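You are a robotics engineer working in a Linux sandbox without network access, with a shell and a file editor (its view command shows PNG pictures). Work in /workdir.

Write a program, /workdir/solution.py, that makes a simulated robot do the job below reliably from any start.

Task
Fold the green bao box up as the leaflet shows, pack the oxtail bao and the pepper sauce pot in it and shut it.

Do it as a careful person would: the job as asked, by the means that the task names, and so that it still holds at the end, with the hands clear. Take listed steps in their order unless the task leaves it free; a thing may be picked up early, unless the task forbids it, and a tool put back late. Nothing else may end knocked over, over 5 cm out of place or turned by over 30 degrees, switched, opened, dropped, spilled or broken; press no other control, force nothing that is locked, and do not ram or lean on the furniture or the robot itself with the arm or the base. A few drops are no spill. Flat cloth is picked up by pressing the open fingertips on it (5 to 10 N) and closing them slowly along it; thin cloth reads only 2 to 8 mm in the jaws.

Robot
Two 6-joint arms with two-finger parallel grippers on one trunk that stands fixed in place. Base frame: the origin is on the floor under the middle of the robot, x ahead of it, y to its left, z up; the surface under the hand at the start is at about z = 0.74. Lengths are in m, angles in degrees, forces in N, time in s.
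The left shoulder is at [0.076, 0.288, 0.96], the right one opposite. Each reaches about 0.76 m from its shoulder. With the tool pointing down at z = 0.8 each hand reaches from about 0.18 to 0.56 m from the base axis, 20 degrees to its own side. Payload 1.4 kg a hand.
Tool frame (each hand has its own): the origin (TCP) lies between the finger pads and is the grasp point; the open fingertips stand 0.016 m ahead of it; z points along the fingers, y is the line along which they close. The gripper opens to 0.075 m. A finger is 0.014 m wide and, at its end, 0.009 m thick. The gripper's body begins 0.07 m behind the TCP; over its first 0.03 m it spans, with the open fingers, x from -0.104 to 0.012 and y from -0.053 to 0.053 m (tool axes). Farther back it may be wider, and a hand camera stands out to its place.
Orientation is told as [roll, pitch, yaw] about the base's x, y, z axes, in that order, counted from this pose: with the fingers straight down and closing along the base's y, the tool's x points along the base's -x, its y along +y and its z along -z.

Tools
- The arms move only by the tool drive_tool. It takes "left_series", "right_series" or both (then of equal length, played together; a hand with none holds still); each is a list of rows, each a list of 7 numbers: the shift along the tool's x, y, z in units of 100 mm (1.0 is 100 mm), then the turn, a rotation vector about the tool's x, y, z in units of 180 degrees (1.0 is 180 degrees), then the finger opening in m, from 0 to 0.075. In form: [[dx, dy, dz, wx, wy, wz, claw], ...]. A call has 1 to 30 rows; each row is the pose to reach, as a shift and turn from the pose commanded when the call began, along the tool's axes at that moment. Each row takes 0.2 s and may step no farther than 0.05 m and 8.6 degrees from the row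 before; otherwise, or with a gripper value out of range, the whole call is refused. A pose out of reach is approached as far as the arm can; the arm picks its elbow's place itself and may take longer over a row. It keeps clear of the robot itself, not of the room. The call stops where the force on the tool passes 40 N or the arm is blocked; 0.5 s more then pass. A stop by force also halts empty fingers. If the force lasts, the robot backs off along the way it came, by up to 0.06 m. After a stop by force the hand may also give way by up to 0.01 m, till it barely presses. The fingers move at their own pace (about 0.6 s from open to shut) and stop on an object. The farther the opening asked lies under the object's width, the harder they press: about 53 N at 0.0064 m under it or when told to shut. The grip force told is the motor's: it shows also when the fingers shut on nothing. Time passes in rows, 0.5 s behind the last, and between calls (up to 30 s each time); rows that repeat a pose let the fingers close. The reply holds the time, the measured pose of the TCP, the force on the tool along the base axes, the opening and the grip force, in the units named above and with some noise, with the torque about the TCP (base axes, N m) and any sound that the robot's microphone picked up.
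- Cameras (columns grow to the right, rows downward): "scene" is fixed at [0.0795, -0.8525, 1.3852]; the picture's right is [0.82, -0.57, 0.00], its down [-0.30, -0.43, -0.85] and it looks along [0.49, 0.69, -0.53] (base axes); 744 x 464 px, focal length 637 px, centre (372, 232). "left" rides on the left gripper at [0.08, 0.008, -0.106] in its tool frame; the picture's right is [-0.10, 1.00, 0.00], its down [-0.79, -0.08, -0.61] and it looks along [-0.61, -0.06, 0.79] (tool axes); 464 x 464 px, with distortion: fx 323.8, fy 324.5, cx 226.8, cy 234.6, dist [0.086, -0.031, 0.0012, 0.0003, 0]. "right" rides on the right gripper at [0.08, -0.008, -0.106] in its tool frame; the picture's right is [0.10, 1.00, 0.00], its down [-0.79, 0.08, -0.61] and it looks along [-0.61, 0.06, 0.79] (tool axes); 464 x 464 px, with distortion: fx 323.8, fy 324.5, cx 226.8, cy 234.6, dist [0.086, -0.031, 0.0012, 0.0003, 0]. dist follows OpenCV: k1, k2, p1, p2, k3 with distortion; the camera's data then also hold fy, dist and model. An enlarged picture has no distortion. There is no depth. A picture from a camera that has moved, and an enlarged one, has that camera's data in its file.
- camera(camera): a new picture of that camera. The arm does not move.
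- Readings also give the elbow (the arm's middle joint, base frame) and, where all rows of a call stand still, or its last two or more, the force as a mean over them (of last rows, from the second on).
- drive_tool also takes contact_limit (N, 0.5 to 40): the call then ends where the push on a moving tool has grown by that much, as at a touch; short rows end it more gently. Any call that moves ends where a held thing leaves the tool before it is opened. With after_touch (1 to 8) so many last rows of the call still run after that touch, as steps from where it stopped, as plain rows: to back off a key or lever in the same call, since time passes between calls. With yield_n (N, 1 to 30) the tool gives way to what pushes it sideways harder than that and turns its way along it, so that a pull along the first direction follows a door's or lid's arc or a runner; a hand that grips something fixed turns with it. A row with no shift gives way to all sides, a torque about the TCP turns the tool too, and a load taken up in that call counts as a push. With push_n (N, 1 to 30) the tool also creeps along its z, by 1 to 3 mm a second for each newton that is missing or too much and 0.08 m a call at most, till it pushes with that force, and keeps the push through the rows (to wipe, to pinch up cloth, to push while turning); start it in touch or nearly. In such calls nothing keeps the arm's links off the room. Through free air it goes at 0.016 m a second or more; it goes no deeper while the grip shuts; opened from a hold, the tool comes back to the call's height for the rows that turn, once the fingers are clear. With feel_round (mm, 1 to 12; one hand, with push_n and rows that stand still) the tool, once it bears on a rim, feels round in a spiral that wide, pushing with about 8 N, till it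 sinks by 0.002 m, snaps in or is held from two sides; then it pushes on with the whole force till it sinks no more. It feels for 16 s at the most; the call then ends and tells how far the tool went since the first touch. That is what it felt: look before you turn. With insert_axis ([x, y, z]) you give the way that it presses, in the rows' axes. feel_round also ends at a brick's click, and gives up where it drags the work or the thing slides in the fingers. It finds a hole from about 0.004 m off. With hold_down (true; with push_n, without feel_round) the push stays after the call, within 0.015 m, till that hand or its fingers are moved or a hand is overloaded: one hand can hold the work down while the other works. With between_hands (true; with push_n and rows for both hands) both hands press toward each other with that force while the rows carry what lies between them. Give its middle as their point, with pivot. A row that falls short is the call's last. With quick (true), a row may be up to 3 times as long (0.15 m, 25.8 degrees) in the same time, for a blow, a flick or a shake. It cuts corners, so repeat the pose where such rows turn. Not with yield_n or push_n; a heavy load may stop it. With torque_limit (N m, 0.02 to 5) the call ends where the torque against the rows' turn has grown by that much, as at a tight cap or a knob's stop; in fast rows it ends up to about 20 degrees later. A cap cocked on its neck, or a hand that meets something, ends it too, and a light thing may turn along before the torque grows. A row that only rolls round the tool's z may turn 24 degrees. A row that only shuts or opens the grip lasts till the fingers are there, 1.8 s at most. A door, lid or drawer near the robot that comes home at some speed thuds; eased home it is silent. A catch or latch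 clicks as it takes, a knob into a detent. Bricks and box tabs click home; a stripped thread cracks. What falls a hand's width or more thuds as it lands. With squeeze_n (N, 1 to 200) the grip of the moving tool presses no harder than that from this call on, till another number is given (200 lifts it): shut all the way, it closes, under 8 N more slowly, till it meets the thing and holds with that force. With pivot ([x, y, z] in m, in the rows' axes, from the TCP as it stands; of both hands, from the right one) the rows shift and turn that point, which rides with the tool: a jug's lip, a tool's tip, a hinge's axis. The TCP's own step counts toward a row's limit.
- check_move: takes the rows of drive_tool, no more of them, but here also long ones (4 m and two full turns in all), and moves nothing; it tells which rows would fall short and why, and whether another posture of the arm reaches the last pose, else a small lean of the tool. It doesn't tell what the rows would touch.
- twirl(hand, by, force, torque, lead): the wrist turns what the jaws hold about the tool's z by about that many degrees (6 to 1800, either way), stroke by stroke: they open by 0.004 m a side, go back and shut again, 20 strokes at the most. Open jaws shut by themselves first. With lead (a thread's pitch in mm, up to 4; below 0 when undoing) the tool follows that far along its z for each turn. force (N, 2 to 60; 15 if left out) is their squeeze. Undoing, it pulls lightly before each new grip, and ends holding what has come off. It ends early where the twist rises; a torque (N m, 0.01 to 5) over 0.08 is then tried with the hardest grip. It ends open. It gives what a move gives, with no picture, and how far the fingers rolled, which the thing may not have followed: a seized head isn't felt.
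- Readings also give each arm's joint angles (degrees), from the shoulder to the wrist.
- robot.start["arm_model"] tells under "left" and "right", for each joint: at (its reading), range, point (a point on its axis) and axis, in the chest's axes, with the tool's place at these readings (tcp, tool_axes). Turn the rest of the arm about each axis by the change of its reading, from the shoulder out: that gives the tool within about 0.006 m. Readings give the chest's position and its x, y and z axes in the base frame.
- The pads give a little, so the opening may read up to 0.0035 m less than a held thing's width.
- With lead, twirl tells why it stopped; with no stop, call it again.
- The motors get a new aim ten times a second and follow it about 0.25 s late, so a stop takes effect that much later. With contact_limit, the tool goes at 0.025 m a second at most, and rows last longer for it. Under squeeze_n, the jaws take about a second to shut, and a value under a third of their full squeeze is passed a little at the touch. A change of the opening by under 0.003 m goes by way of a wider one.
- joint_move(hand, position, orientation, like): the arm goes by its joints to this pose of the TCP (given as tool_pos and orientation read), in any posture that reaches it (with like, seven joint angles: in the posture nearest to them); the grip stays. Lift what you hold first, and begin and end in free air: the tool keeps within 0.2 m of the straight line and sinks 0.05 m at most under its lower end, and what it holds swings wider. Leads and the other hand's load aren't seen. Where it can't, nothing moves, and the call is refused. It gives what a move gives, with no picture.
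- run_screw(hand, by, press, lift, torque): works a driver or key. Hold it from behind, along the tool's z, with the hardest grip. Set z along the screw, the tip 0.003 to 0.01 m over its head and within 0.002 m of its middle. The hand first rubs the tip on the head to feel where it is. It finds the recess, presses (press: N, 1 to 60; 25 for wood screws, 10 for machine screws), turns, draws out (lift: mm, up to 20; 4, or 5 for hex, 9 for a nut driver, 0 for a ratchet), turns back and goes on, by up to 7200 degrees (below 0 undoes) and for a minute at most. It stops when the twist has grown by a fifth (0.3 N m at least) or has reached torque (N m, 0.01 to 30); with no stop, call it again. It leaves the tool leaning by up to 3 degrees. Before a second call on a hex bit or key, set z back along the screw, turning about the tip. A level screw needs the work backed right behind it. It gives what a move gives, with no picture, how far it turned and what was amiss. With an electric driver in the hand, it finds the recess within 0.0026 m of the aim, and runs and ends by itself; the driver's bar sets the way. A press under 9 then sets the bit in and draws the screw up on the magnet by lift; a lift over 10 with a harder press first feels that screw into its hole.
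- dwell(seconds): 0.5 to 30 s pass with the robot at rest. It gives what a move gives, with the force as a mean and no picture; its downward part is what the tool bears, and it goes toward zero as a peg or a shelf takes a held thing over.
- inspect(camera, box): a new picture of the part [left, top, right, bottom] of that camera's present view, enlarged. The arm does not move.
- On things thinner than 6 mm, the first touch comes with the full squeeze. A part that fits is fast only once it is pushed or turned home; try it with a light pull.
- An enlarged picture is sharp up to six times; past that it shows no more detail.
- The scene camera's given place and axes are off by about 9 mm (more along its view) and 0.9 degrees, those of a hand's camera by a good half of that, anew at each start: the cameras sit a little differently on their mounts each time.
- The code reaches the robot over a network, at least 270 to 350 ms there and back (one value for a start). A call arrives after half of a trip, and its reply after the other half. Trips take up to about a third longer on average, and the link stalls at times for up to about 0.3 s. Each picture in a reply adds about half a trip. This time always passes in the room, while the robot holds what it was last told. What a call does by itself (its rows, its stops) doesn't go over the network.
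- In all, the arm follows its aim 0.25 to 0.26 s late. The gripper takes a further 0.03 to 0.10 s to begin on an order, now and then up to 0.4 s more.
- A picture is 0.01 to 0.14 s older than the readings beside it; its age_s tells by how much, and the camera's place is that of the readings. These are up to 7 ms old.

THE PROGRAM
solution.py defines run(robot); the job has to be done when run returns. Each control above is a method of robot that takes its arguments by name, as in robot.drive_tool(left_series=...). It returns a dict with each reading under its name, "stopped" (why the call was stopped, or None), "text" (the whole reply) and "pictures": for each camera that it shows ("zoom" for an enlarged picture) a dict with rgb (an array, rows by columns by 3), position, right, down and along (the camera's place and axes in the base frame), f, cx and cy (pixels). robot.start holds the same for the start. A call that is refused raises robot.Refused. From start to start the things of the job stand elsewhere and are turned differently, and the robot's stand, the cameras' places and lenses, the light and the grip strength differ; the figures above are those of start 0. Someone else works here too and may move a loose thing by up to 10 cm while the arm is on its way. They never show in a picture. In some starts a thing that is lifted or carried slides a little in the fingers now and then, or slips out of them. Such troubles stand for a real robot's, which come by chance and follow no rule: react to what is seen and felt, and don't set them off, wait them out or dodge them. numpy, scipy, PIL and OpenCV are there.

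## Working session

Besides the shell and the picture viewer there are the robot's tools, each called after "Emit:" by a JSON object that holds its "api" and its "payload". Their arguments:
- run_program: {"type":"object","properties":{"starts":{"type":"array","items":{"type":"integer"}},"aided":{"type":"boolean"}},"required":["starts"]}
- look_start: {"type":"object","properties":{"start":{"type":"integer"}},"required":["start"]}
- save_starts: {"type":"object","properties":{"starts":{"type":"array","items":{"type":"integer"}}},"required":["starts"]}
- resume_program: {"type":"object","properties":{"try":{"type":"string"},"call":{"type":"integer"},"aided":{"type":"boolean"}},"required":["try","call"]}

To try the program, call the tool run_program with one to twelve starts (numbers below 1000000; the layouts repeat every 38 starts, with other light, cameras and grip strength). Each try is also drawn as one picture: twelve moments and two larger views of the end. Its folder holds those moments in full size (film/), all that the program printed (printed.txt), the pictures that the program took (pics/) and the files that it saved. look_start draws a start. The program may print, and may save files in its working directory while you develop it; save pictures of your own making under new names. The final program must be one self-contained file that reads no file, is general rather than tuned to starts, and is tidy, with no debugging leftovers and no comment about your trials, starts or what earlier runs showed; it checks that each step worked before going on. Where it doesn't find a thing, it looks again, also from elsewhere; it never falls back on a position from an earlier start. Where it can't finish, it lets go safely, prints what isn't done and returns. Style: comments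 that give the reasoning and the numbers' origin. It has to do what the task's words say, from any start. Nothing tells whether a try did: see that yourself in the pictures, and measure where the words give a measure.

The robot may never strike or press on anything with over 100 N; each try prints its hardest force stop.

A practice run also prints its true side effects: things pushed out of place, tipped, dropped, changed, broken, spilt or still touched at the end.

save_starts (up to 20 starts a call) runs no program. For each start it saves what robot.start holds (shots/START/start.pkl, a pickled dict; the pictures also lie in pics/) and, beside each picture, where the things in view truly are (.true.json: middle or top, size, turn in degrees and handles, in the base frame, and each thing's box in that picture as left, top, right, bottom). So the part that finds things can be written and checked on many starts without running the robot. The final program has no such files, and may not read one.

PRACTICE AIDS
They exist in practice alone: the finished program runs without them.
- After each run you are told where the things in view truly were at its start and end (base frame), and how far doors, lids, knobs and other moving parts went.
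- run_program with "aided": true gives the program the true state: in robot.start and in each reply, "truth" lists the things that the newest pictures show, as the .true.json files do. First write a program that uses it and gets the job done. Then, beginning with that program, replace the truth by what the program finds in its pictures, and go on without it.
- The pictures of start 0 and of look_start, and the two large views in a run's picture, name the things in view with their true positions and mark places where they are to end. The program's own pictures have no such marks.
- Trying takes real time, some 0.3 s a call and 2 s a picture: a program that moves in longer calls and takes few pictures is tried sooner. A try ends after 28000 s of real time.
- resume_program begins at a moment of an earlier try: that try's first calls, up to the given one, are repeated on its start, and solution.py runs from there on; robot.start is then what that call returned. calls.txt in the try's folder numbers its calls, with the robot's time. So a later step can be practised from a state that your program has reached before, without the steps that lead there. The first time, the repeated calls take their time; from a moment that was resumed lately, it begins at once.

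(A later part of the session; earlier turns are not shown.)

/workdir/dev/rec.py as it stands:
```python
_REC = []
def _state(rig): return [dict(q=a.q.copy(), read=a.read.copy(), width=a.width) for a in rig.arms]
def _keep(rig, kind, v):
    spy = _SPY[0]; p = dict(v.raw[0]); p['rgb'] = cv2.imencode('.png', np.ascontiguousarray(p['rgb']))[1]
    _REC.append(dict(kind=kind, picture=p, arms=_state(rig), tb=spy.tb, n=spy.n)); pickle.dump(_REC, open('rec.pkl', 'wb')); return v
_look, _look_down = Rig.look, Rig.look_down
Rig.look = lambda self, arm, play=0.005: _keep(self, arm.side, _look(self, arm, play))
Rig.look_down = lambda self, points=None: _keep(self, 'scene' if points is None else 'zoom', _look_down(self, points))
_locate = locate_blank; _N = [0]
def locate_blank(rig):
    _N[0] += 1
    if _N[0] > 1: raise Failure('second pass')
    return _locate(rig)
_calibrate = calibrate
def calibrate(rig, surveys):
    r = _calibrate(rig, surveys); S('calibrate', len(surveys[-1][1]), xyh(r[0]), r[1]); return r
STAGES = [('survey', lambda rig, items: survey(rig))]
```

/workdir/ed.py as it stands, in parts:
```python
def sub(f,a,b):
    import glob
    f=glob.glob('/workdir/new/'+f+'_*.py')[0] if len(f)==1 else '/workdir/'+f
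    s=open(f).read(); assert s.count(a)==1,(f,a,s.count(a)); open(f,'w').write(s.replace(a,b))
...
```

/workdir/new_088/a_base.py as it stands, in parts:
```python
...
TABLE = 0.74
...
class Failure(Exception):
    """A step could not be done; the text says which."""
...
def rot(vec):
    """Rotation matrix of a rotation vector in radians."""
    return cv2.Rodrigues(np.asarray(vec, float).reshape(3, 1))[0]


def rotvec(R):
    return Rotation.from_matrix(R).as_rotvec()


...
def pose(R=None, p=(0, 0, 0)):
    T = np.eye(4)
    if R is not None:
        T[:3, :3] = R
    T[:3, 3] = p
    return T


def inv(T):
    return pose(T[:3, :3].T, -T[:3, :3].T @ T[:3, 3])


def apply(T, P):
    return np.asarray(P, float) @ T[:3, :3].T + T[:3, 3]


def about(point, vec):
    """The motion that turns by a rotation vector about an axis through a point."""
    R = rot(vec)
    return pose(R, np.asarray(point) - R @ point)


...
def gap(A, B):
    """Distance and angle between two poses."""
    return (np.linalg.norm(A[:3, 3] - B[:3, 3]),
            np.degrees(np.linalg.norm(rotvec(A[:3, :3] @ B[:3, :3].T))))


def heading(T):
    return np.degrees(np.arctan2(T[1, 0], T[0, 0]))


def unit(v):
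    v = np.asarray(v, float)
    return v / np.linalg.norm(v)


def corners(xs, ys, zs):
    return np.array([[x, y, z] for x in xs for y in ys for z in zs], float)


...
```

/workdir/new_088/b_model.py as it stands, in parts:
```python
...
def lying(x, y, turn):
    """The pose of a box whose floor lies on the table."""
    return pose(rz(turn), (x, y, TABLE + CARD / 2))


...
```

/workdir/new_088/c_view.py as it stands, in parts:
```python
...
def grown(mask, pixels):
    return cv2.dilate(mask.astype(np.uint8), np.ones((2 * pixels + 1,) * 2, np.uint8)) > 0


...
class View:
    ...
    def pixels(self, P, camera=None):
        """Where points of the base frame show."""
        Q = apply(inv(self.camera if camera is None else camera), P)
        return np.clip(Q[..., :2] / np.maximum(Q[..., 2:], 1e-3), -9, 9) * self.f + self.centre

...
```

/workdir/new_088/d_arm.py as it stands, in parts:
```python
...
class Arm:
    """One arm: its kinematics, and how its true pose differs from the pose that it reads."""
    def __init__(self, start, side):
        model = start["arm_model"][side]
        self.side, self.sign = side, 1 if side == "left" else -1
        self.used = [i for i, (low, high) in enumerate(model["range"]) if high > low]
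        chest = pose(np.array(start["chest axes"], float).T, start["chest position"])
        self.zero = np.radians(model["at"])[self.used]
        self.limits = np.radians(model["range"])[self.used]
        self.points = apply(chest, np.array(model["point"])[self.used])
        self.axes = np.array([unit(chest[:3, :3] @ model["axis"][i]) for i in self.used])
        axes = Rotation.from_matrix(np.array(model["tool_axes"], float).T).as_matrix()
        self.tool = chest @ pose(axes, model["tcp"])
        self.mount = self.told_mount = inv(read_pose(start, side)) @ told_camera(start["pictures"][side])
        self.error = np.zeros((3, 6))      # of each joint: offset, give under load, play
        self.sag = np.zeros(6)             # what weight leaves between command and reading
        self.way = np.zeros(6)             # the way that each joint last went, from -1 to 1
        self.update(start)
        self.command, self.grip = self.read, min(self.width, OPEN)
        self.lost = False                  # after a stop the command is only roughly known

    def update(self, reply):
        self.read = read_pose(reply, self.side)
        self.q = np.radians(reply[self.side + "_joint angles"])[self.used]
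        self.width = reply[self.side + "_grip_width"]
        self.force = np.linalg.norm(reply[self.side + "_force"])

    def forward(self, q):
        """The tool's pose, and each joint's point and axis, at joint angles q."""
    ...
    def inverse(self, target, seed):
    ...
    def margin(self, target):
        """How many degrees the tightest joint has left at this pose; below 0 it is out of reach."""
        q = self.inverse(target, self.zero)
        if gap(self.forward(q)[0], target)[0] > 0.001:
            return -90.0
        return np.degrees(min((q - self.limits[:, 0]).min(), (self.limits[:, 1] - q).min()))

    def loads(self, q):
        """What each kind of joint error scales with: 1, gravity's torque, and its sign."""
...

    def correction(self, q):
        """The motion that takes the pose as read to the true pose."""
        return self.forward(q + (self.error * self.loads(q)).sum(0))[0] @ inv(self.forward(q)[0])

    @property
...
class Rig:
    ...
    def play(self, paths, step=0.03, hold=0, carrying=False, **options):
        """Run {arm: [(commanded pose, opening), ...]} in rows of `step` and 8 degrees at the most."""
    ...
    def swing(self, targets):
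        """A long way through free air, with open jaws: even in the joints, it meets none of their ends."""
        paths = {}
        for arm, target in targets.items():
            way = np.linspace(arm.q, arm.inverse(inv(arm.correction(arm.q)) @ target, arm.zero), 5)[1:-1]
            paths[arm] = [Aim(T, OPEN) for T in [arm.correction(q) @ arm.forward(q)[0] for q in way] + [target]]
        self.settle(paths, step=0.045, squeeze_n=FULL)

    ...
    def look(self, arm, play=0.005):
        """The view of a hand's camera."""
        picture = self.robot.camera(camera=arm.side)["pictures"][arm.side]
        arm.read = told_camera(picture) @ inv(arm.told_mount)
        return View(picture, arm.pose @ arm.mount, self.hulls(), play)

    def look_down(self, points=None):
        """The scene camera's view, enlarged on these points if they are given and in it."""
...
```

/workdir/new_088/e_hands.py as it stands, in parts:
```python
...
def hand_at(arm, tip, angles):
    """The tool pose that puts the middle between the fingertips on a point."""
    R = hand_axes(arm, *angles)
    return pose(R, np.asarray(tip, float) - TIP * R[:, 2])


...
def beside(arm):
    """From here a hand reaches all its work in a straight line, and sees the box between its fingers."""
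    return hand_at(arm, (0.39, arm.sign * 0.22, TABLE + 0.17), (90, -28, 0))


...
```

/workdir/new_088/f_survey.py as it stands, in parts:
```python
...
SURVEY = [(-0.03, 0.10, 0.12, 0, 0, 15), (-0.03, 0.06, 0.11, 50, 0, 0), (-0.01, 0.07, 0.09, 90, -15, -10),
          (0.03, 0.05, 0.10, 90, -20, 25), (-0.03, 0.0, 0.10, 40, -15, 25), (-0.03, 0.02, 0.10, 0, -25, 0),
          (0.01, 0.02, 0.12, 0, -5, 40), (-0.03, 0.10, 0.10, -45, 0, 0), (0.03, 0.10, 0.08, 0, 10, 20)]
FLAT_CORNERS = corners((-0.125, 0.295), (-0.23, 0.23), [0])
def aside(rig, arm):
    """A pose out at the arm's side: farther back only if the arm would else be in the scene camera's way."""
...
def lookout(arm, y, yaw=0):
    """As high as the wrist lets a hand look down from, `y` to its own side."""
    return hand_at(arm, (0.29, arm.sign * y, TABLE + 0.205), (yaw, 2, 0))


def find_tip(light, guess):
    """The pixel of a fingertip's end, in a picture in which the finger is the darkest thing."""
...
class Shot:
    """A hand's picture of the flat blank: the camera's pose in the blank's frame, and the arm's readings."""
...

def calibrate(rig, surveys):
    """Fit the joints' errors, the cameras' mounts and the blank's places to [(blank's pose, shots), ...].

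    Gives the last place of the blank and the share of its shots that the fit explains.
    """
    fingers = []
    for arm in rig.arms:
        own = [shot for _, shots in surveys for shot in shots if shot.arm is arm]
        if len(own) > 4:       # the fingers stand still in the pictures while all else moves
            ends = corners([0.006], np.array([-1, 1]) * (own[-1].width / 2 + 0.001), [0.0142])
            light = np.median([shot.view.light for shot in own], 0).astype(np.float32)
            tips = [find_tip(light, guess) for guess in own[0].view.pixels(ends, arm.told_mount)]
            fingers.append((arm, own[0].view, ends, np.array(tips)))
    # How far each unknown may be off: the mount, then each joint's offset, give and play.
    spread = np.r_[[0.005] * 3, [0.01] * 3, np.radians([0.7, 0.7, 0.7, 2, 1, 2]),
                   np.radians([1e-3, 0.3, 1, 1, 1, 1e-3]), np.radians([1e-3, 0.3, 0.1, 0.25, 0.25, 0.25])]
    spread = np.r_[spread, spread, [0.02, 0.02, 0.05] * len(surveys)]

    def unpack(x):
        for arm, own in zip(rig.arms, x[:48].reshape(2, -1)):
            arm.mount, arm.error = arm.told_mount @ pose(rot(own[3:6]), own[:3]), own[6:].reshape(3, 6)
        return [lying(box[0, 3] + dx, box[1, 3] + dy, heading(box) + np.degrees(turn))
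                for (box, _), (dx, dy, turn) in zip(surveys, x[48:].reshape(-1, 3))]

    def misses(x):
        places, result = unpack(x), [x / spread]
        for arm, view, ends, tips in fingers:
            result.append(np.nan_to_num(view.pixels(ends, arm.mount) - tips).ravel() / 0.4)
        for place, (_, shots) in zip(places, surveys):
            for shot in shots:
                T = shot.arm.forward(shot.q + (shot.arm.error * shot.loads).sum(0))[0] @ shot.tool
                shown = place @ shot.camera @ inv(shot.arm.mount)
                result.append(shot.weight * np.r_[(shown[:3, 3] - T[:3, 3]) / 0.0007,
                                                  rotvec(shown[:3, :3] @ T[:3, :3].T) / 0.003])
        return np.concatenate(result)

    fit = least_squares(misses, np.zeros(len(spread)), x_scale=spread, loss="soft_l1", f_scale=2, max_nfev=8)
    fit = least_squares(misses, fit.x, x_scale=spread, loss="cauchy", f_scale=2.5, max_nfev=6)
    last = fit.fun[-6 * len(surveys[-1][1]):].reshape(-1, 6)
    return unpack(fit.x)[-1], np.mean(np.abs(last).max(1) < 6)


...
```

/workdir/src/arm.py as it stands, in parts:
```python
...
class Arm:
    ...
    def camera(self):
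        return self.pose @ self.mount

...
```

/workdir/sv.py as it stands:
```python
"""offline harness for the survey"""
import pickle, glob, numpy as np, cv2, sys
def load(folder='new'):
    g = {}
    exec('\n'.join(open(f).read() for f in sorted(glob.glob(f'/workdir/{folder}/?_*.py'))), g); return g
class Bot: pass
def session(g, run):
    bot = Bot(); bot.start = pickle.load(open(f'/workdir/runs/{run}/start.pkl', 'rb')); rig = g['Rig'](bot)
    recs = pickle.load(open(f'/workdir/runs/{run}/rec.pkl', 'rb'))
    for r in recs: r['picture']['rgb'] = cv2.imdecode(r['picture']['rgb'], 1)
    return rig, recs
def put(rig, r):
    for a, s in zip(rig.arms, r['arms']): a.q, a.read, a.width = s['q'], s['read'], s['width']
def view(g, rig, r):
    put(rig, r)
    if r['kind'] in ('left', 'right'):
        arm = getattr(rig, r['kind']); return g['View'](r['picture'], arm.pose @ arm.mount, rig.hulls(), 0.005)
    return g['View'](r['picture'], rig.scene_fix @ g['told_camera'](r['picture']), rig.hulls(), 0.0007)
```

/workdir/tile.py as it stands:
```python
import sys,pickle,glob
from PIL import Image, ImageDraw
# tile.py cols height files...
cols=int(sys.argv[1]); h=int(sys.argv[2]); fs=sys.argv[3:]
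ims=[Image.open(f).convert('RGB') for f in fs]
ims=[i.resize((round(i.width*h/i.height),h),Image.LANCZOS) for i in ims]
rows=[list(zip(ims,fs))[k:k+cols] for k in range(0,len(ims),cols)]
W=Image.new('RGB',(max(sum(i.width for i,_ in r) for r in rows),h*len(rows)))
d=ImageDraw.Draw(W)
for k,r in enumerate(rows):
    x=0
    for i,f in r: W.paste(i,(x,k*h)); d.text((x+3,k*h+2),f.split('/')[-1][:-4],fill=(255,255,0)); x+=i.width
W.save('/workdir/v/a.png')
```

```bash
cd /workdir; cat ed.py; python3 - <<'E'
from ed import *
sub('d', """        self.error = np.zeros((3, 6))      # of each joint: offset, give under load, play
""", """        self.error = np.zeros((3, 6))      # of each joint: offset, give under load, play
        self.shift = np.zeros(3)           # of the whole arm
""")
sub('d', """    def correction(self, q):
        \"\"\"The motion that takes the pose as read to the true pose.\"\"\"
        return self.forward(q + (self.error * self.loads(q)).sum(0))[0] @ inv(self.forward(q)[0])
""", """    def truly(self, q, loads):
        \"\"\"The tool's true pose while the joints read q.\"\"\"
        return pose(None, self.shift) @ self.forward(q + (self.error * loads).sum(0))[0]

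    def correction(self, q):
        \"\"\"The motion that takes the pose as read to the true pose.\"\"\"
        return self.truly(q, self.loads(q)) @ inv(self.forward(q)[0])
""")
s = open('new/f_survey.py').read()
s = s[:s.index('def calibrate(')] + '''def calibrate(rig, surveys):
    """Fit the arms' errors, the cameras' mounts and the blank's places to [(blank's pose, shots), ...].

    Gives the last place of the blank and the share of its shots that the fit explains.
    """
    fingers, anchors = [], []
    for arm in rig.arms:
        own = [shot for _, shots in surveys for shot in shots if shot.arm is arm]
        if len(own) > 4:       # the fingers stand still in the pictures while all else moves
            ends = corners([0.006], np.array([-1, 1]) * (own[-1].width / 2 + 0.001), [0.0142])
            light = np.median([shot.view.light for shot in own], 0).astype(np.float32)
            tips = [find_tip(light, guess) for guess in own[0].view.pixels(ends, arm.told_mount)]
            fingers.append((arm, own[0].view, ends, np.array(tips)))
        # However far the wrist is off, a hand straight ahead of its shoulder is within 3 mm of its reading.
        q = arm.inverse(hand_at(arm, (0.4, arm.points[0, 1], TABLE + 0.06), (0, 0, 0)), arm.zero)
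        anchors.append((arm, q, arm.loads(q), arm.forward(q)[0]))
    # How far each unknown may be off: the mount, the arm's shift, then each joint's offset, give and play.
    spread = np.r_[[0.005] * 3, [0.01] * 3, [0.02] * 3, np.radians([0.6, 0.6, 0.6, 4, 2.5, 2.5]),
                   np.radians([1e-3, 0.3, 1, 1, 1, 1e-3]), np.radians([1e-3, 0.3, 0.1, 0.25, 0.25, 0.25])]
    spread = np.r_[spread, spread, [0.05, 0.05, 0.1] * len(surveys)]

    def unpack(x):
        for arm, own in zip(rig.arms, x[:54].reshape(2, -1)):
            arm.mount = arm.told_mount @ pose(rot(own[3:6]), own[:3])
            arm.shift, arm.error = own[6:9], own[9:].reshape(3, 6)
        return [lying(box[0, 3] + dx, box[1, 3] + dy, heading(box) + np.degrees(turn))
                for (box, _), (dx, dy, turn) in zip(surveys, x[54:].reshape(-1, 3))]

    def misses(x):
        places, result = unpack(x), [x / spread]
        result += [(arm.truly(q, loads) - read)[:3, 3] / 0.003 for arm, q, loads, read in anchors]
        for arm, view, ends, tips in fingers:
            result.append(np.nan_to_num(view.pixels(ends, arm.mount) - tips).ravel() / 0.4)
        for place, (_, shots) in zip(places, surveys):
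            for shot in shots:
                T = shot.arm.truly(shot.q, shot.loads) @ shot.tool
                shown = place @ shot.camera @ inv(shot.arm.mount)
                result.append(shot.weight * np.r_[(shown[:3, 3] - T[:3, 3]) / 0.0007,
                                                  rotvec(shown[:3, :3] @ T[:3, :3].T) / 0.003])
        return np.concatenate(result)

    x = np.zeros(len(spread))
    for loss, scale, rounds in (("linear", 1, 4), ("soft_l1", 2, 8), ("cauchy", 2.5, 6)):     # ever more lenient
        fit = least_squares(misses, x, x_scale=10 * spread, loss=loss, f_scale=scale, max_nfev=rounds)
        x = fit.x
    last = fit.fun[-6 * len(surveys[-1][1]):].reshape(-1, 6)
    return unpack(x)[-1], np.mean(np.abs(last).max(1) < 6)


def locate_blank(rig):
    """The flat blank's pose to a few centimetres, from the scene camera or else from a hand's."""
    for arm in [None] + rig.arms:
        if arm:
            rig.swing({arm: lookout(arm, 0.06)})
        box, share = find_blank(rig.look(arm) if arm else rig.look_down(), range(-180, 180, 4))
        if arm:
            rig.swing({arm: aside(rig, arm)})
        if share > 0.7:
            return box
    raise Failure("the flat blank was not found")


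def first_shot(rig, arm, box):
    """Calibrate an arm roughly by one shot from high up; gives the blank's pose, and the shot if it fits."""
    rig.swing({arm: lookout(arm, max(arm.sign * box[1, 3] + 0.06, 0))})
    view, found = rig.look(arm), box
    for _ in range(2):       # a camera that looks degrees past its pose distorts the first find
        found = find_blank(view, heading(found) + np.arange(-15, 16, 3))[0]
        points = fit_camera(view, found)
    if points < 100:         # of some 450 on the outline
        return box, []
    shots = [Shot(arm, view, found, 1)]
    return calibrate(rig, [(found, shots)])[0], shots


def survey_shots(rig, arm, box, more):
    """One hand's shots of the flat blank, from round its middle and from more (pose, weight) pairs."""
    shots = []
    middle = np.array([max(box[0, 3], 0.36), arm.sign * max(arm.sign * box[1, 3], -0.09), TABLE])      # in reach
    for target, weight in [(hand_at(arm, middle + [x, arm.sign * y, z], a), 1) for x, y, z, *a in SURVEY] + more:
        if arm.margin(target) > 4:
            rig.swing({arm: target})
            view = rig.look(arm)
            if fit_camera(view, box) > 60:
                shots.append(Shot(arm, view, box, weight))
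    rig.swing({arm: aside(rig, arm)})
    return shots


def card_moved(before, after):
    """Whether two views from one place show the green in other places; its rim flickers by a pixel or two."""
    same = (before.card == after.card) | before.blocked | after.blocked
    return np.sum(~grown(same, 1)) > 0.01 * before.card.sum() + 50


def calibrate_scene(rig, view):
    """Measure the scene camera's true pose on the flat blank, if it sees enough of it."""
    told, eye = inv(rig.scene_fix) @ view.camera, view.camera[:3, 3]
    for _ in range(3):       # from a flat angle, one degree is 6 cm on the table
        found = find_blank(view, heading(rig.box) + np.arange(-12, 13, 3))[0]
        view.camera = about(eye, np.cross(unit(found[:3, 3] - eye), unit(rig.box[:3, 3] - eye))) @ view.camera
    if fit_camera(view, rig.box) > 120:
        rig.scene_fix, rig.scene_known = view.camera @ inv(told), True


def survey(rig, earlier=()):
    """Calibrate both arms and the scene camera on the flat blank, which must lie still meanwhile."""
    rig.swing({arm: aside(rig, arm) for arm in rig.arms})
    for tried in range(3):
        known = earlier and not tried
        box, shots = rig.box if known else locate_blank(rig), {}
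        region = apply(box, FLAT_CORNERS)
        before = rig.look_down(region)
        for arm in rig.arms:
            box, shots[arm] = (box, []) if known else first_shot(rig, arm, box)
            # Later the box is looked at from beside it, so that pose counts double.
            shots[arm] += survey_shots(rig, arm, box, [(beside(arm), 2)] if earlier else [])
        after = rig.look_down(region)
        if card_moved(before, after) or min(map(len, shots.values())) < 5:
            continue
        both = shots[rig.left] + shots[rig.right]
        rig.box, explained = calibrate(rig, [*earlier, (box, both)])
        if explained > 0.75:
            calibrate_scene(rig, after)
            return [*earlier, (rig.box, both)]
    raise Failure("the arms could not be calibrated on the blank")
'''
open('new/f_survey.py', 'w').write(s)
E
grep -n "align(\|\.error\|correction(" new/*.py dry2.py | grep -v "^new/f_survey\|^new/d_arm"
cat > sv5.py <<'E'
# replay the recorded surveys through new/
from sv import *
from multiprocessing import Pool
import time
def one(run):
    g = load(); cv2.setNumThreads(1); rig, recs = session(g, run); true = recs[-1]['tb']; log = []; gap = g['gap']; left = list(recs)
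    class Out(Exception): pass
    def take(kinds):
        for r in left:
            if r['kind'] in kinds: left[:] = [x for x in left if x is not r]; return view(g, rig, r)
        raise Out
    rig.swing = lambda t: None
    rig.look = lambda arm, play=0.005: take([arm.side]); rig.look_down = lambda points=None: take(['scene'] if points is None else ['zoom'])
    for a in rig.arms: a.margin = lambda T, a=a: 10 if any(r['kind'] == a.side for r in left) else 0
    g['SURVEY'] = g['SURVEY'] + g['SURVEY'][:2]
    fc, cal, cm, ls, fb = g['fit_camera'], g['calibrate'], g['card_moved'], g['least_squares'], g['find_blank']
    def fit_camera(v, box): c = v.camera; n = fc(v, box); e = gap(c, v.camera); log.append('%d(%.0f,%.1f)' % (n, e[0] * 1000, e[1])); return n
    def calibrate(rig, s): r = cal(rig, s); d = (r[0] - true)[:2, 3] * 1000; log.append('\n     CAL %d err %.0f,%.0f,%.1f expl %.2f\n    ' % (len(s[-1][1]), *d, g['heading'](g['inv'](true) @ r[0]), r[1])); return r
    def card_moved(a, b):
        same = (a.card == b.card) | a.blocked | b.blocked; log.append('moved %d of %d' % (np.sum(~g['grown'](same, 1)), a.card.sum())); return cm(a, b)
    def least_squares(f, x0, **kw):
        r = ls(f, x0, **kw)
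        if len(x0) > 50 and kw['loss'] == 'cauchy': e = r.fun[len(x0) + 6:]; log.append('[cost %.0f med %.2f max %.1f prior %.1f anchor %.1f]' % (r.cost, np.median(np.abs(e)) * 1.48, np.abs(e).max(), np.abs(r.fun[:len(x0)]).max(), np.abs(r.fun[len(x0):len(x0) + 6]).max()))
        return r
    def find_blank(v, t): r = fb(v, t); log.append('fb%.2f' % r[1]); return r
    g.update(fit_camera=fit_camera, calibrate=calibrate, card_moved=card_moved, least_squares=least_squares, find_blank=find_blank); t0 = time.process_time()
    try: g['survey'](rig); told = g['told_camera'](recs[0]['picture']); e = gap(rig.scene_fix @ told, told); log.append('OK scene %s %.0f mm %.1f deg' % (rig.scene_known, e[0] * 1000, e[1]))
    except Out: log.append('FAILED')
    return run + ' cpu %.0f: ' % (time.process_time() - t0) + ' '.join(log)
if __name__ == '__main__':
    runs = [f.split('/')[-2] for f in sorted(glob.glob('runs/%s*/rec.pkl' % sys.argv[1]))]
    for line in Pool().map(one, runs): print(line)
E
time python3 sv5.py 089
```

```text
def sub(f,a,b):
    import glob
    f=glob.glob('/workdir/new/'+f+'_*.py')[0] if len(f)==1 else '/workdir/'+f
    s=open(f).read(); assert s.count(a)==1,(f,a,s.count(a)); open(f,'w').write(s.replace(a,b))
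def between(f,a,b,new):
    import glob
    f=glob.glob('/workdir/new/'+f+'_*.py')[0] if len(f)==1 else '/workdir/'+f
    s=open(f).read(); i=s.index(a); j=s.index(b,i+1) if b else len(s); open(f,'w').write(s[:i]+new+s[j:])
089_start101 cpu 16: fb0.93 fb0.93 244(33,5.2) fb0.98 244(0,0.0) [cost 2 med 0.01 max 0.1 prior 1.0 anchor 0.5] 
     CAL 1 err -2,2,0.9 expl 1.00
     161(1,0.2) 112(2,0.2) 108(4,0.4) 126(5,0.4) 132(2,0.3) 156(2,0.5) 104(2,0.3) 122(3,0.2) 90(1,0.1) fb0.86 179(33,5.2) fb0.97 179(0,0.0) [cost 2 med 0.04 max 0.1 prior 1.2 anchor 0.4] 
     CAL 1 err 5,9,0.8 expl 1.00
     136(2,0.5) 76(8,0.2) 172(13,0.8) 170(8,0.9) 126(6,0.5) 151(6,0.9) 124(5,0.3) 97(2,0.2) moved 0 of 73503 [cost 57 med 0.87 max 3.5 prior 1.6 anchor 0.2] 
     CAL 19 err 1,1,0.4 expl 1.00
     fb0.94 fb0.93 fb0.93 393(18,0.4) OK scene True 18 mm 0.5 deg
089_start102 cpu 12: fb0.91 fb0.80 183(42,7.1) fb0.98 183(0,0.0) [cost 3 med 0.01 max 0.1 prior 1.4 anchor 0.1] 
     CAL 1 err 2,0,-0.4 expl 1.00
     127(4,0.8) 134(2,0.9) 49(1,1.3) 139(3,1.0) 108(2,1.2) 134(3,1.0) 85(2,0.6) fb0.94 276(30,4.0) fb0.98 276(0,0.0) [cost 3 med 0.03 max 0.2 prior 1.3 anchor 0.9] 
     CAL 1 err -4,-3,-1.3 expl 1.00
     151(3,0.3) 144(8,0.6) 126(5,0.7) 112(4,0.3) 124(10,0.2) moved 96 of 100357 [cost 31 med 0.71 max 2.4 prior 2.5 anchor 0.6] 
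     CAL 13 err 2,1,-0.2 expl 1.00
     fb0.91 fb0.94 fb0.94 438(16,0.8) OK scene True 16 mm 1.4 deg
089_start25 cpu 16: fb0.72 fb0.94 162(33,5.2) fb0.97 162(5,0.0) [cost 2 med 0.02 max 0.1 prior 1.0 anchor 0.5] 
     CAL 1 err -6,-5,1.0 expl 1.00
     135(1,0.2) 134(6,0.4) 113(15,0.4) 137(15,0.5) 134(8,0.7) 183(5,0.4) 147(3,0.3) 114(9,0.5) 92(7,0.9) fb0.82 177(37,5.0) fb0.98 177(0,0.0) [cost 3 med 0.03 max 0.2 prior 1.3 anchor 0.8] 
     CAL 1 err -0,3,0.5 expl 1.00
     166(1,0.4) 60(31,4.9) 151(3,0.8) 137(3,0.7) 147(4,0.7) 137(2,0.6) 135(4,0.4) 108(2,0.2) moved 31 of 56386 [cost 63 med 0.82 max 4.8 prior 2.0 anchor 0.3] 
     CAL 18 err 2,-0,0.5 expl 1.00
     fb0.75 fb0.89 fb0.88 334(20,0.4) OK scene True 20 mm 1.1 deg
089_start26 cpu 12: fb0.97 fb0.76 184(45,7.1) fb0.98 184(0,0.0) [cost 4 med 0.05 max 0.2 prior 1.4 anchor 0.7] 
     CAL 1 err -3,-2,-0.9 expl 1.00
     133(5,1.1) 137(4,0.8) 106(8,1.4) 144(5,1.2) 113(2,1.0) 136(4,1.2) 81(2,0.2) fb0.92 272(31,3.5) fb0.98 272(0,0.0) [cost 1 med 0.03 max 0.1 prior 0.8 anchor 0.5] 
     CAL 1 err -3,-5,-1.5 expl 1.00
     158(5,0.3) 132(6,1.3) 124(4,0.9) 116(5,0.6) 122(8,0.5) moved 16 of 80850 [cost 40 med 0.83 max 4.0 prior 2.0 anchor 0.6] 
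     CAL 14 err 2,1,-0.1 expl 1.00
     fb0.98 fb0.96 fb0.96 358(18,0.4) OK scene True 18 mm 0.8 deg
089_start58 cpu 12: fb0.93 fb0.94 227(10,1.5) fb0.98 227(0,0.0) [cost 0 med 0.01 max 0.0 prior 0.3 anchor 0.2] 
     CAL 1 err 9,-1,3.8 expl 1.00
     157(7,1.2) 89(9,0.7) 114(5,1.2) 126(9,2.1) 150(4,2.8) 127(7,2.9) 128(4,0.5) 92(12,2.0) fb0.96 233(11,1.6) fb0.98 233(0,0.0) [cost 1 med 0.01 max 0.1 prior 0.7 anchor 0.5] 
     CAL 1 err -9,-0,1.0 expl 1.00
     167(3,0.7) 50(35,3.8) 148(9,1.6) 139(11,1.9) 151(6,1.4) 145(3,0.5) 146(4,1.3) 129(4,0.3) 101(5,0.7) moved 297 of 80582 [cost 41 med 0.71 max 2.5 prior 2.0 anchor 0.3] 
     CAL 18 err 1,-1,-0.6 expl 1.00
     fb0.96 fb0.95 fb0.95 352(24,0.4) OK scene True 24 mm 0.4 deg
089_start59 cpu 14: fb0.68 fb0.92 fb0.93 262(18,1.6) fb0.98 262(0,0.0) [cost 1 med 0.01 max 0.1 prior 0.7 anchor 0.5] 
     CAL 1 err 4,-2,-0.0 expl 1.00
     172(1,0.2) 103(5,0.2) 187(7,0.3) 164(6,0.7) 170(4,0.5) 162(3,0.6) 116(6,0.6) 119(3,0.3) fb0.87 178(19,2.6) fb0.91 178(0,0.0) [cost 0 med 0.01 max 0.1 prior 0.7 anchor 0.2] 
     CAL 1 err 10,0,-1.9 expl 1.00
     154(3,0.6) 125(5,0.3) 158(4,0.7) 229(5,0.8) 162(3,1.2) 250(5,1.1) 82(3,0.5) 122(5,0.7) moved 0 of 59779 [cost 59 med 0.91 max 3.8 prior 1.8 anchor 0.6] 
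     CAL 18 err 1,-0,0.0 expl 1.00
     fb0.68 fb0.75 fb0.84 377(11,0.9) OK scene True 11 mm 2.3 deg
089_start62 cpu 11: fb0.95 fb0.95 240(13,1.8) fb0.98 240(0,0.0) [cost 0 med 0.00 max 0.0 prior 0.4 anchor 0.2] 
     CAL 1 err -5,4,0.6 expl 1.00
     111(2,0.5) 115(2,1.1) 102(6,1.5) 97(2,0.5) 130(4,0.5) 71(2,0.3) 101(5,0.2) fb0.91 187(19,2.8) fb0.93 187(0,0.0) [cost 1 med 0.03 max 0.1 prior 1.0 anchor 0.2] 
     CAL 1 err 7,-15,-1.9 expl 1.00
     96(7,0.3) 137(15,0.8) 159(9,0.5) 88(6,0.9) 179(8,0.7) 62(7,0.7) moved 2 of 72607 [cost 48 med 0.91 max 3.5 prior 2.0 anchor 0.3] 
     CAL 15 err 1,-0,-0.0 expl 1.00
     fb0.95 fb0.94 fb0.95 438(15,0.2) OK scene True 15 mm 0.3 deg
089_start63 cpu 14: fb0.91 fb0.90 250(31,4.8) fb0.98 250(0,0.0) [cost 1 med 0.02 max 0.1 prior 0.9 anchor 0.1] 
     CAL 1 err 3,-0,1.2 expl 1.00
     154(2,0.4) 83(3,0.5) 105(5,1.1) 127(4,1.4) 127(5,0.8) 143(1,0.4) 123(2,0.7) 107(2,0.7) 72(3,0.9) fb0.87 182(35,5.1) fb0.98 182(0,0.0) [cost 1 med 0.01 max 0.1 prior 1.0 anchor 0.1] 
     CAL 1 err 2,-0,-0.2 expl 1.00
     155(3,0.2) 45(4,0.3) 172(6,0.9) 174(5,0.2) 143(5,0.8) 152(4,0.2) 127(3,0.2) 107(3,0.4) moved 27 of 65450 [cost 46 med 0.79 max 3.5 prior 1.8 anchor 0.3] 
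     CAL 18 err 2,-0,0.5 expl 1.00
     fb0.91 fb0.92 fb0.91 384(3,0.9) OK scene True 3 mm 1.0 deg
089_start64 cpu 10: fb0.94 fb0.83 190(41,6.9) fb0.99 189(0,0.0) [cost 3 med 0.03 max 0.1 prior 1.4 anchor 0.5] 
     CAL 1 err 4,-2,-0.8 expl 1.00
     95(5,0.9) 134(4,0.7) 105(6,1.3) 133(5,1.3) 116(1,1.2) 151(2,1.2) 61(5,0.3) 57(5,0.2) fb0.91 288(26,3.8) fb0.98 288(0,0.0) [cost 1 med 0.01 max 0.1 prior 0.7 anchor 0.1] 
     CAL 1 err 1,-0,-1.3 expl 1.00
     176(4,0.3) 116(3,0.6) 90(4,0.5) 140(3,0.8) 129(6,0.5) 102(4,0.1) moved 1 of 95324 [cost 47 med 0.76 max 3.4 prior 1.8 anchor 0.4] 
     CAL 15 err 0,1,-0.1 expl 1.00
     fb0.96 fb0.95 fb0.96 435(10,0.6) OK scene True 10 mm 0.5 deg
089_start65 cpu 14: fb0.95 fb0.95 203(17,2.3) fb0.98 203(0,0.0) [cost 1 med 0.02 max 0.1 prior 0.8 anchor 0.4] 
     CAL 1 err -5,-0,-1.7 expl 1.00
     131(4,0.6) 131(7,0.1) 145(10,0.5) 129(8,1.2) 127(3,0.8) 169(7,1.4) 81(5,0.7) 64(8,0.7) fb0.84 154(29,4.9) fb0.99 154(0,0.0) [cost 1 med 0.03 max 0.1 prior 0.7 anchor 0.3] 
     CAL 1 err -5,11,4.0 expl 1.00
     132(11,1.7) 145(9,1.3) 114(8,3.0) 134(12,3.1) 129(5,2.3) 140(14,3.7) 95(8,0.6) 86(14,1.9) moved 10 of 58730 [cost 54 med 0.85 max 6.0 prior 1.7 anchor 0.5] 
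     CAL 18 err 1,1,-0.1 expl 1.00
     fb0.94 fb0.94 fb0.94 439(15,0.8) OK scene True 15 mm 1.2 deg
089_start66 cpu 13: fb0.94 fb0.86 271(28,1.3) fb0.97 271(0,0.0) [cost 4 med 0.01 max 0.2 prior 2.9 anchor 1.0] 
     CAL 1 err -3,-3,-1.0 expl 1.00
     120(5,0.7) 97(2,0.5) 187(5,0.7) 153(3,0.2) 145(4,0.6) 168(4,0.4) 92(3,0.5) 62(4,0.2) fb0.95 189(9,1.3) fb0.99 189(0,0.0) [cost 0 med 0.00 max 0.1 prior 0.4 anchor 0.3] 
     CAL 1 err -6,10,2.0 expl 1.00
     167(4,0.8) 101(9,2.1) 101(6,1.7) 124(2,0.9) 104(4,1.8) 119(2,0.6) moved 1 of 84204 [cost 46 med 0.87 max 3.9 prior 3.5 anchor 0.4] 
     CAL 16 err 1,0,-0.1 expl 1.00
     fb0.92 fb0.94 fb0.94 437(11,1.1) OK scene True 11 mm 1.4 deg
089_start67 cpu 13: fb0.97 fb0.96 143(27,4.0) fb0.99 143(0,0.0) [cost 1 med 0.02 max 0.0 prior 0.7 anchor 0.1] 
     CAL 1 err 2,-9,-2.9 expl 1.00
     130(10,0.7) 82(3,0.5) 118(3,0.6) 116(4,2.0) 175(4,1.1) 147(7,2.2) 106(11,0.5) fb0.85 143(19,2.6) fb0.98 140(1,0.1) [cost 0 med 0.01 max 0.1 prior 0.6 anchor 0.0] 
     CAL 1 err 2,-4,-1.9 expl 1.00
     190(9,0.7) 174(7,0.7) 167(10,1.1) 163(13,1.3) 161(12,1.3) 116(11,1.3) moved 0 of 73781 [cost 65 med 1.10 max 5.2 prior 1.3 anchor 0.5] 
     CAL 15 err 1,0,0.1 expl 1.00
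     fb0.97 fb0.98 fb0.97 438(11,0.6) OK scene True 11 mm 0.4 deg
real	1m33.045s
user	2m40.519s
sys	0m1.490s
```

```bash
cd /workdir
cp new/f_survey.py /tmp/f.py; sed -i 's/fit_camera(view, box) > 60/fit_camera(view, box) > 20/' new/f_survey.py; python3 sv5.py 089_start25 | tail -3; python3 sv5.py 089_start58 | tail -3; cp /tmp/f.py new/f_survey.py; grep -n "> 60" new/f_survey.py; cat new/k_items.py
```

```text
     166(1,0.4) 60(31,4.9) 151(3,0.8) 137(3,0.7) 147(4,0.7) 137(2,0.6) 135(4,0.4) 108(2,0.2) moved 31 of 56386 [cost 112 med 0.87 max 30.7 prior 2.0 anchor 0.3] 
     CAL 19 err 2,-0,0.5 expl 0.95
     fb0.74 fb0.89 fb0.88 334(20,0.3) OK scene True 20 mm 1.1 deg
     167(3,0.7) 50(35,3.8) 148(9,1.6) 139(11,1.9) 151(6,1.4) 145(3,0.5) 146(4,1.3) 129(4,0.3) 101(5,0.7) moved 297 of 80582 [cost 101 med 0.79 max 34.8 prior 2.0 anchor 0.3] 
     CAL 19 err 1,-1,-0.5 expl 0.95
     fb0.96 fb0.95 fb0.95 352(24,0.4) OK scene True 24 mm 0.4 deg
137:            if fit_camera(view, box) > 60:
# ---------------------------------------------------------------- the bao and the pot

class Item:
    """A thing to be packed. It is known by the oval at its top: half axes, height and the tint inside."""

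    def __init__(self, name, arm, width, half_axes, height, tint, sure, parking, berth):
        self.name, self.arm, self.width = name, arm, width
        self.half_axes, self.height, self.tint = half_axes, height, np.array(tint, np.float32)
        self.round = half_axes[0] == half_axes[1]
        self.sure = sure                          # a share of the oval that nothing else on the table reaches
        self.parking = np.r_[parking, TABLE]      # clear of all that card and hands sweep
        self.berth = np.r_[berth, 0]              # its place in the box
        self.place = None
        self.missed = []                          # places at which a close look did not find it


def things_to_pack(rig):
    """The bao is known by its upper bun, the pot by the red disc on its lid."""
    return [Item("bao", rig.left, 0.053, (0.039, 0.023), 0.032, (0.7, 0.3, -1), 0.48, (0.40, 0.50), (0.004, 0.031)),
            Item("sauce pot", rig.right, 0.050, (0.018, 0.018), 0.033, (1, -0.5, -0.5), 0.7,
                 (0.37, -0.41), (0.004, -0.046))]


def sight(view, item, middle, reach, doubt=0.8):
    """Look for an item round a point. Where it is expected, a share `doubt` of a sure sighting will do."""
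    place, share = find_item(view, item, middle[:2] - reach, middle[:2] + reach)
    item.place = place if share > doubt * item.sure else None
    return item.place is not None


def views_of_side(rig, arm):
    """The scene camera's view and the hand's, with the hand in one place after another."""
    for y, yaw in ((0.36, 0), (0.3, -60), (0.16, 0), (0.36, 110)):
        yield rig.look_down()
        rig.swing({arm: lookout(arm, y, yaw)})
        yield rig.look(arm)


def look_for(rig, item):
    """Find an item on its hand's side of the table: the first sure sighting, or else the best of all."""
    middle, reach = np.array([0.43, item.arm.sign * 0.27]), np.array([0.34, 0.36])
    item.place, best = None, 0.75 * item.sure
    for view in views_of_side(rig, item.arm):
        place, share = find_item(view, item, middle - reach, middle + reach)
        share *= 0.8 ** sum(np.linalg.norm(place[:3, 3] - point) < 0.03 for point in item.missed)
        if share > best:
            item.place, best = place, share
        if best > item.sure:
            break
    if item.place is None:
        raise Stopped(f"the {item.name} was not found")


def over(item, point, angles, height, grip=None):
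    height += 0.03 * abs(np.sin(np.radians(angles[2])))       # a rolled hand has one finger lower
    return Aim(hand_at(item.arm, np.r_[point[:2], TABLE + height], angles), grip)


def eyeing(item, point, angles, height):
    """Drawn back along its fingers to a height, the hand has all of the item in its picture."""
    T = over(item, point, angles, 0.03).target
    return pose(None, T[:3, 2] / T[2, 2] * (height - 0.03)) @ T


def room(poses):
    """How far the hand stays off the trunk, which fills x under 0.16 up to 0.17 to each side."""
    P = np.vstack([apply(T, np.vstack(HAND)) for T in poses])
    return np.maximum(P[:, 0] - 0.16, np.abs(P[:, 1]) - 0.17).min()


def caught(points, poses):
    """How many of these points the open hand would touch at these poses."""
    fingers = [corners((-0.02, HALF), (s * OPEN / 2, s * (OPEN / 2 + THICK)), (-0.058, TIP)) for s in (1, -1)]
    P = np.vstack([apply(inv(T), points) for T in poses])
    return sum(((P > part.min(0) - 0.005) & (P < part.max(0) + 0.005)).all(1).sum() for part in HAND + fingers)


def grasp_angles(rig, item, goal, ends, like=None):
    """The hand's angles at the item and at its goal: across the item, in reach, clear and leaning little.

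    `ends` gives the angles that it may have at the goal, from its pitch and roll at the item.
    Angles once chosen (`like`) are kept as far as possible.
    """
    arm, point = item.arm, item.place[:3, 3]
    across = range(-90, 91, 30) if item.round else (-arm.sign * heading(item.place)) % 180 - np.array([0, 180])
    rims = Shape(to_state(rig.box, rig.folds)).point
    walls, options = rims[rims[:, 2] > TABLE + 0.02], []
    for start in product(across, range(-42, 31, 12), (0, -12, 12, 18)):
        yaw, pitch, roll = start
        poses = [eyeing(item, point, start, 0.12), over(item, point, start, 0.01).target]
        clear = room(poses)
        cost = abs(pitch + 18) + roll ** 2 / 6 + 10 * caught(walls, poses) + (
            3000 * max(0.012 - clear, 0) if like is None else 2 * np.abs(np.subtract(start, like)).sum())
        if clear > -0.008:
            options += [(cost + 0.1 * abs(yaw - end[0]), poses, start, end) for end in ends(pitch, roll)]
    for _, poses, start, end in sorted(options, key=lambda option: option[0]):
        poses = poses + [over(item, goal, end, height).target for height in (0.1, 0.01)]
        if all(arm.margin(T) > 6 for T in poses) and rig.reaches(arm, poses):
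            return start, end
    raise Stopped(f"the {item.name} is out of reach")


def check_held(item):
    if abs(item.arm.width - item.width) > 0.009:
        raise Stopped(f"the {item.name} is not in the fingers")


def pick_up(rig, item, goal, ends):
    """Close in on an item, as long as it stays put, and lift it a little; gives the hand's angles at the goal."""
    arm, start, height = item.arm, None, 0.12
    for _ in range(7):
        point = item.place[:3, 3]
        start, end = grasp_angles(rig, item, goal, ends, start)
        rig.swing({arm: eyeing(item, point, start, height)})
        if not sight(rig.look(arm), item, point, 0.15):
            item.missed.append(point)
            raise Stopped("the item is no longer there")
        stayed = np.linalg.norm(item.place[:3, 3] - point) < 0.008
        if stayed and height < 0.06:
            break
        height = 0.055 if stayed and height < 0.1 else 0.08       # the bao is 0.042 high
    point = item.place[:3, 3]
    rig.move({arm: [over(item, point, start, 0.05), over(item, point, start, 0.010)]}, step=0.015, hold=1)
    rig.move({arm: over(item, point, start, 0.010, 0.0)}, hold=9, squeeze_n=10)      # both are soft and light
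    check_held(item)
    rig.move({arm: over(item, point, start, 0.028)}, step=0.012, carrying=True)
    check_held(item)
    return end


def put_down(rig, item, point, angles, width, height=0.010):
    arm = item.arm
    check_held(item)
    rig.move({arm: over(item, point, angles, height)}, step=0.012, hold=1, carrying=True)
    rig.move({arm: over(item, point, angles, height, width)}, hold=3, squeeze_n=FULL)
    rig.move({arm: over(item, point, angles, 0.11)})


def park(rig, item):
    """Carry an item, just over the table, out of the way of the folding."""
    arm = item.arm
    for _ in range(6):
        try:
            look_for(rig, item)
            if np.linalg.norm(item.place[:3, 3] - item.parking) > 0.025:
                angles = pick_up(rig, item, item.parking, lambda *lean: [(yaw, *lean) for yaw in (60, 30, 0)])
                rig.move({arm: over(item, item.parking, angles, 0.028)}, step=0.02, carrying=True)
                put_down(rig, item, item.parking, angles, OPEN)
                rig.move({arm: eyeing(item, item.parking, angles, 0.11)}, hold=1)
                if not sight(rig.look(arm), item, item.parking, 0.06):
                    raise Stopped("the item is not where it was put")
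            return home(rig, arm)
        except Stopped:
            retreat(rig)
    raise Failure(f"the {item.name} could not be moved out of the way")


def is_packed(rig, item):
    """Look into the box from the item's side."""
    arm, berth = item.arm, apply(rig.box, item.berth)
    rig.settle({arm: over(item, berth, (90 - arm.sign * heading(rig.box), -5, -8), 0.14, OPEN)})
    there = sight(rig.look(arm), item, rig.box[:3, 3], 0.13, 1)
    home(rig, arm)
    return there and (np.abs(apply(inv(rig.box), item.place[:3, 3])[:2]) < (0.04, 0.068)).all()


def pack(rig, item):
    """Carry an item low up to the box, then over the side wall and down."""
    arm = item.arm

    def into_box(pitch, _):       # steep enough to pass the side wall, and rolled off the lid
        return [(90 - arm.sign * heading(rig.box), np.clip(pitch, -24, 0), -9)]

    for _ in range(6):
        try:
            if item.place is None:
                look_for(rig, item)
            berth, edge = apply(rig.box, [item.berth, (-0.012, arm.sign * 0.2, 0)])
            angles = pick_up(rig, item, berth, into_box)
            rig.move({arm: [over(item, edge, angles, 0.028), over(item, edge, angles, 0.098)]},
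                     step=0.025, carrying=True)
            rig.settle({arm: over(item, berth, angles, 0.098)}, step=0.025, carrying=True)
            put_down(rig, item, berth, angles, item.width + 0.008, 0.012)
            if is_packed(rig, item):
                return
        except Stopped:
            retreat(rig)
        see(rig)
        if is_packed(rig, item):
            return
        item.place = None
    raise Failure(f"the {item.name} is not packed")
```

Emit:
{"api": "save_starts", "payload": {"starts": [114,115,116,117,118,119,120,121,122,123,124,125,126,127,128,129,130,131,132,133]}}

```text
shots/114: start.pkl, pics/000_scene.true.json, pics/000_right.true.json, pics/000_left.true.json
shots/115: start.pkl, pics/000_scene.true.json, pics/000_right.true.json, pics/000_left.true.json
shots/116: start.pkl, pics/000_scene.true.json, pics/000_right.true.json, pics/000_left.true.json
shots/117: start.pkl, pics/000_scene.true.json, pics/000_right.true.json, pics/000_left.true.json
shots/118: start.pkl, pics/000_scene.true.json, pics/000_right.true.json, pics/000_left.true.json
shots/119: start.pkl, pics/000_scene.true.json, pics/000_right.true.json, pics/000_left.true.json
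shots/120: start.pkl, pics/000_scene.true.json, pics/000_right.true.json, pics/000_left.true.json
shots/121: start.pkl, pics/000_scene.true.json, pics/000_right.true.json, pics/000_left.true.json
shots/122: start.pkl, pics/000_scene.true.json, pics/000_right.true.json, pics/000_left.true.json
shots/123: start.pkl, pics/000_scene.true.json, pics/000_right.true.json, pics/000_left.true.json
shots/124: start.pkl, pics/000_scene.true.json, pics/000_right.true.json, pics/000_left.true.json
shots/125: start.pkl, pics/000_scene.true.json, pics/000_right.true.json, pics/000_left.true.json
shots/126: start.pkl, pics/000_scene.true.json, pics/000_right.true.json, pics/000_left.true.json
shots/127: start.pkl, pics/000_scene.true.json, pics/000_right.true.json, pics/000_left.true.json
shots/128: start.pkl, pics/000_scene.true.json, pics/000_right.true.json, pics/000_left.true.json
shots/129: start.pkl, pics/000_scene.true.json, pics/000_right.true.json, pics/000_left.true.json
shots/130: start.pkl, pics/000_scene.true.json, pics/000_right.true.json, pics/000_left.true.json
shots/131: start.pkl, pics/000_scene.true.json, pics/000_right.true.json, pics/000_left.true.json
shots/132: start.pkl, pics/000_scene.true.json, pics/000_right.true.json, pics/000_left.true.json
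shots/133: start.pkl, pics/000_scene.true.json, pics/000_right.true.json, pics/000_left.true.json
```

Emit:
{"api": "save_starts", "payload": {"starts": [134,135,136,137,138,139,140,141,142,143,144,145,177,178,215,216,253,254,291,292]}}

```text
shots/134: start.pkl, pics/000_scene.true.json, pics/000_right.true.json, pics/000_left.true.json
shots/135: start.pkl, pics/000_scene.true.json, pics/000_right.true.json, pics/000_left.true.json
shots/136: start.pkl, pics/000_scene.true.json, pics/000_right.true.json, pics/000_left.true.json
shots/137: start.pkl, pics/000_scene.true.json, pics/000_right.true.json, pics/000_left.true.json
shots/138: start.pkl, pics/000_scene.true.json, pics/000_right.true.json, pics/000_left.true.json
shots/139: start.pkl, pics/000_scene.true.json, pics/000_right.true.json, pics/000_left.true.json
shots/140: start.pkl, pics/000_scene.true.json, pics/000_right.true.json, pics/000_left.true.json
shots/141: start.pkl, pics/000_scene.true.json, pics/000_right.true.json, pics/000_left.true.json
shots/142: start.pkl, pics/000_scene.true.json, pics/000_right.true.json, pics/000_left.true.json
shots/143: start.pkl, pics/000_scene.true.json, pics/000_right.true.json, pics/000_left.true.json
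shots/144: start.pkl, pics/000_scene.true.json, pics/000_right.true.json, pics/000_left.true.json
shots/145: start.pkl, pics/000_scene.true.json, pics/000_right.true.json, pics/000_left.true.json
shots/177: start.pkl, pics/000_scene.true.json, pics/000_right.true.json, pics/000_left.true.json
shots/178: start.pkl, pics/000_scene.true.json, pics/000_right.true.json, pics/000_left.true.json
shots/215: start.pkl, pics/000_scene.true.json, pics/000_right.true.json, pics/000_left.true.json
shots/216: start.pkl, pics/000_scene.true.json, pics/000_right.true.json, pics/000_left.true.json
shots/253: start.pkl, pics/000_scene.true.json, pics/000_right.true.json, pics/000_left.true.json
shots/254: start.pkl, pics/000_scene.true.json, pics/000_right.true.json, pics/000_left.true.json
shots/291: start.pkl, pics/000_scene.true.json, pics/000_right.true.json, pics/000_left.true.json
shots/292: start.pkl, pics/000_scene.true.json, pics/000_right.true.json, pics/000_left.true.json
```

```bash
cd /workdir; python3 - <<'E'
import glob,json,re,numpy as np
rows=[]
for s in list(range(114,146))+[177,178,215,216,253,254,291,292]:
    j=json.load(open(f'shots/{s}/pics/000_scene.json')); p=np.array(j['position']); d=p-[0.4,0,0.74]
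    rows.append((np.degrees(np.arcsin(d[2]/np.linalg.norm(d))),s,p.round(2).tolist(),round(j['f']),np.linalg.norm(d)))
rows.sort()
for r in rows[:16]: print('%.0f'%r[0],r[1],r[1]%38,r[2],r[3],'%.2f'%r[4])
open('/tmp/odd','w').write(' '.join(f'shots/{r[1]}/pics/000_scene.png' for r in rows[:12]))
E
python3 tile.py 4 240 $(cat /tmp/odd)
```

```text
17 136 22 [0.11, -1.01, 1.06] 637 1.10
23 135 21 [0.17, -1.17, 1.25] 637 1.30
36 253 25 [-0.1, -1.46, 1.85] 637 1.90
37 291 25 [0.11, -1.48, 1.89] 637 1.89
41 139 25 [-0.07, -0.73, 1.51] 563 1.17
51 114 0 [0.24, -0.7, 1.62] 637 1.14
53 141 27 [-0.11, -0.37, 1.57] 564 1.04
58 130 16 [-0.04, -0.63, 1.96] 637 1.44
59 145 31 [0.01, -0.41, 1.68] 637 1.10
68 177 25 [-0.02, -0.17, 1.84] 535 1.18
68 215 25 [-0.05, -0.12, 1.89] 637 1.24
69 142 28 [0.18, -0.33, 1.78] 637 1.12
70 115 1 [-0.09, 0.01, 2.08] 637 1.42
70 178 26 [0.08, -0.2, 1.77] 637 1.10
70 123 9 [0.14, -0.41, 2.08] 637 1.42
71 126 12 [0.0, -0.3, 2.15] 625 1.50
```

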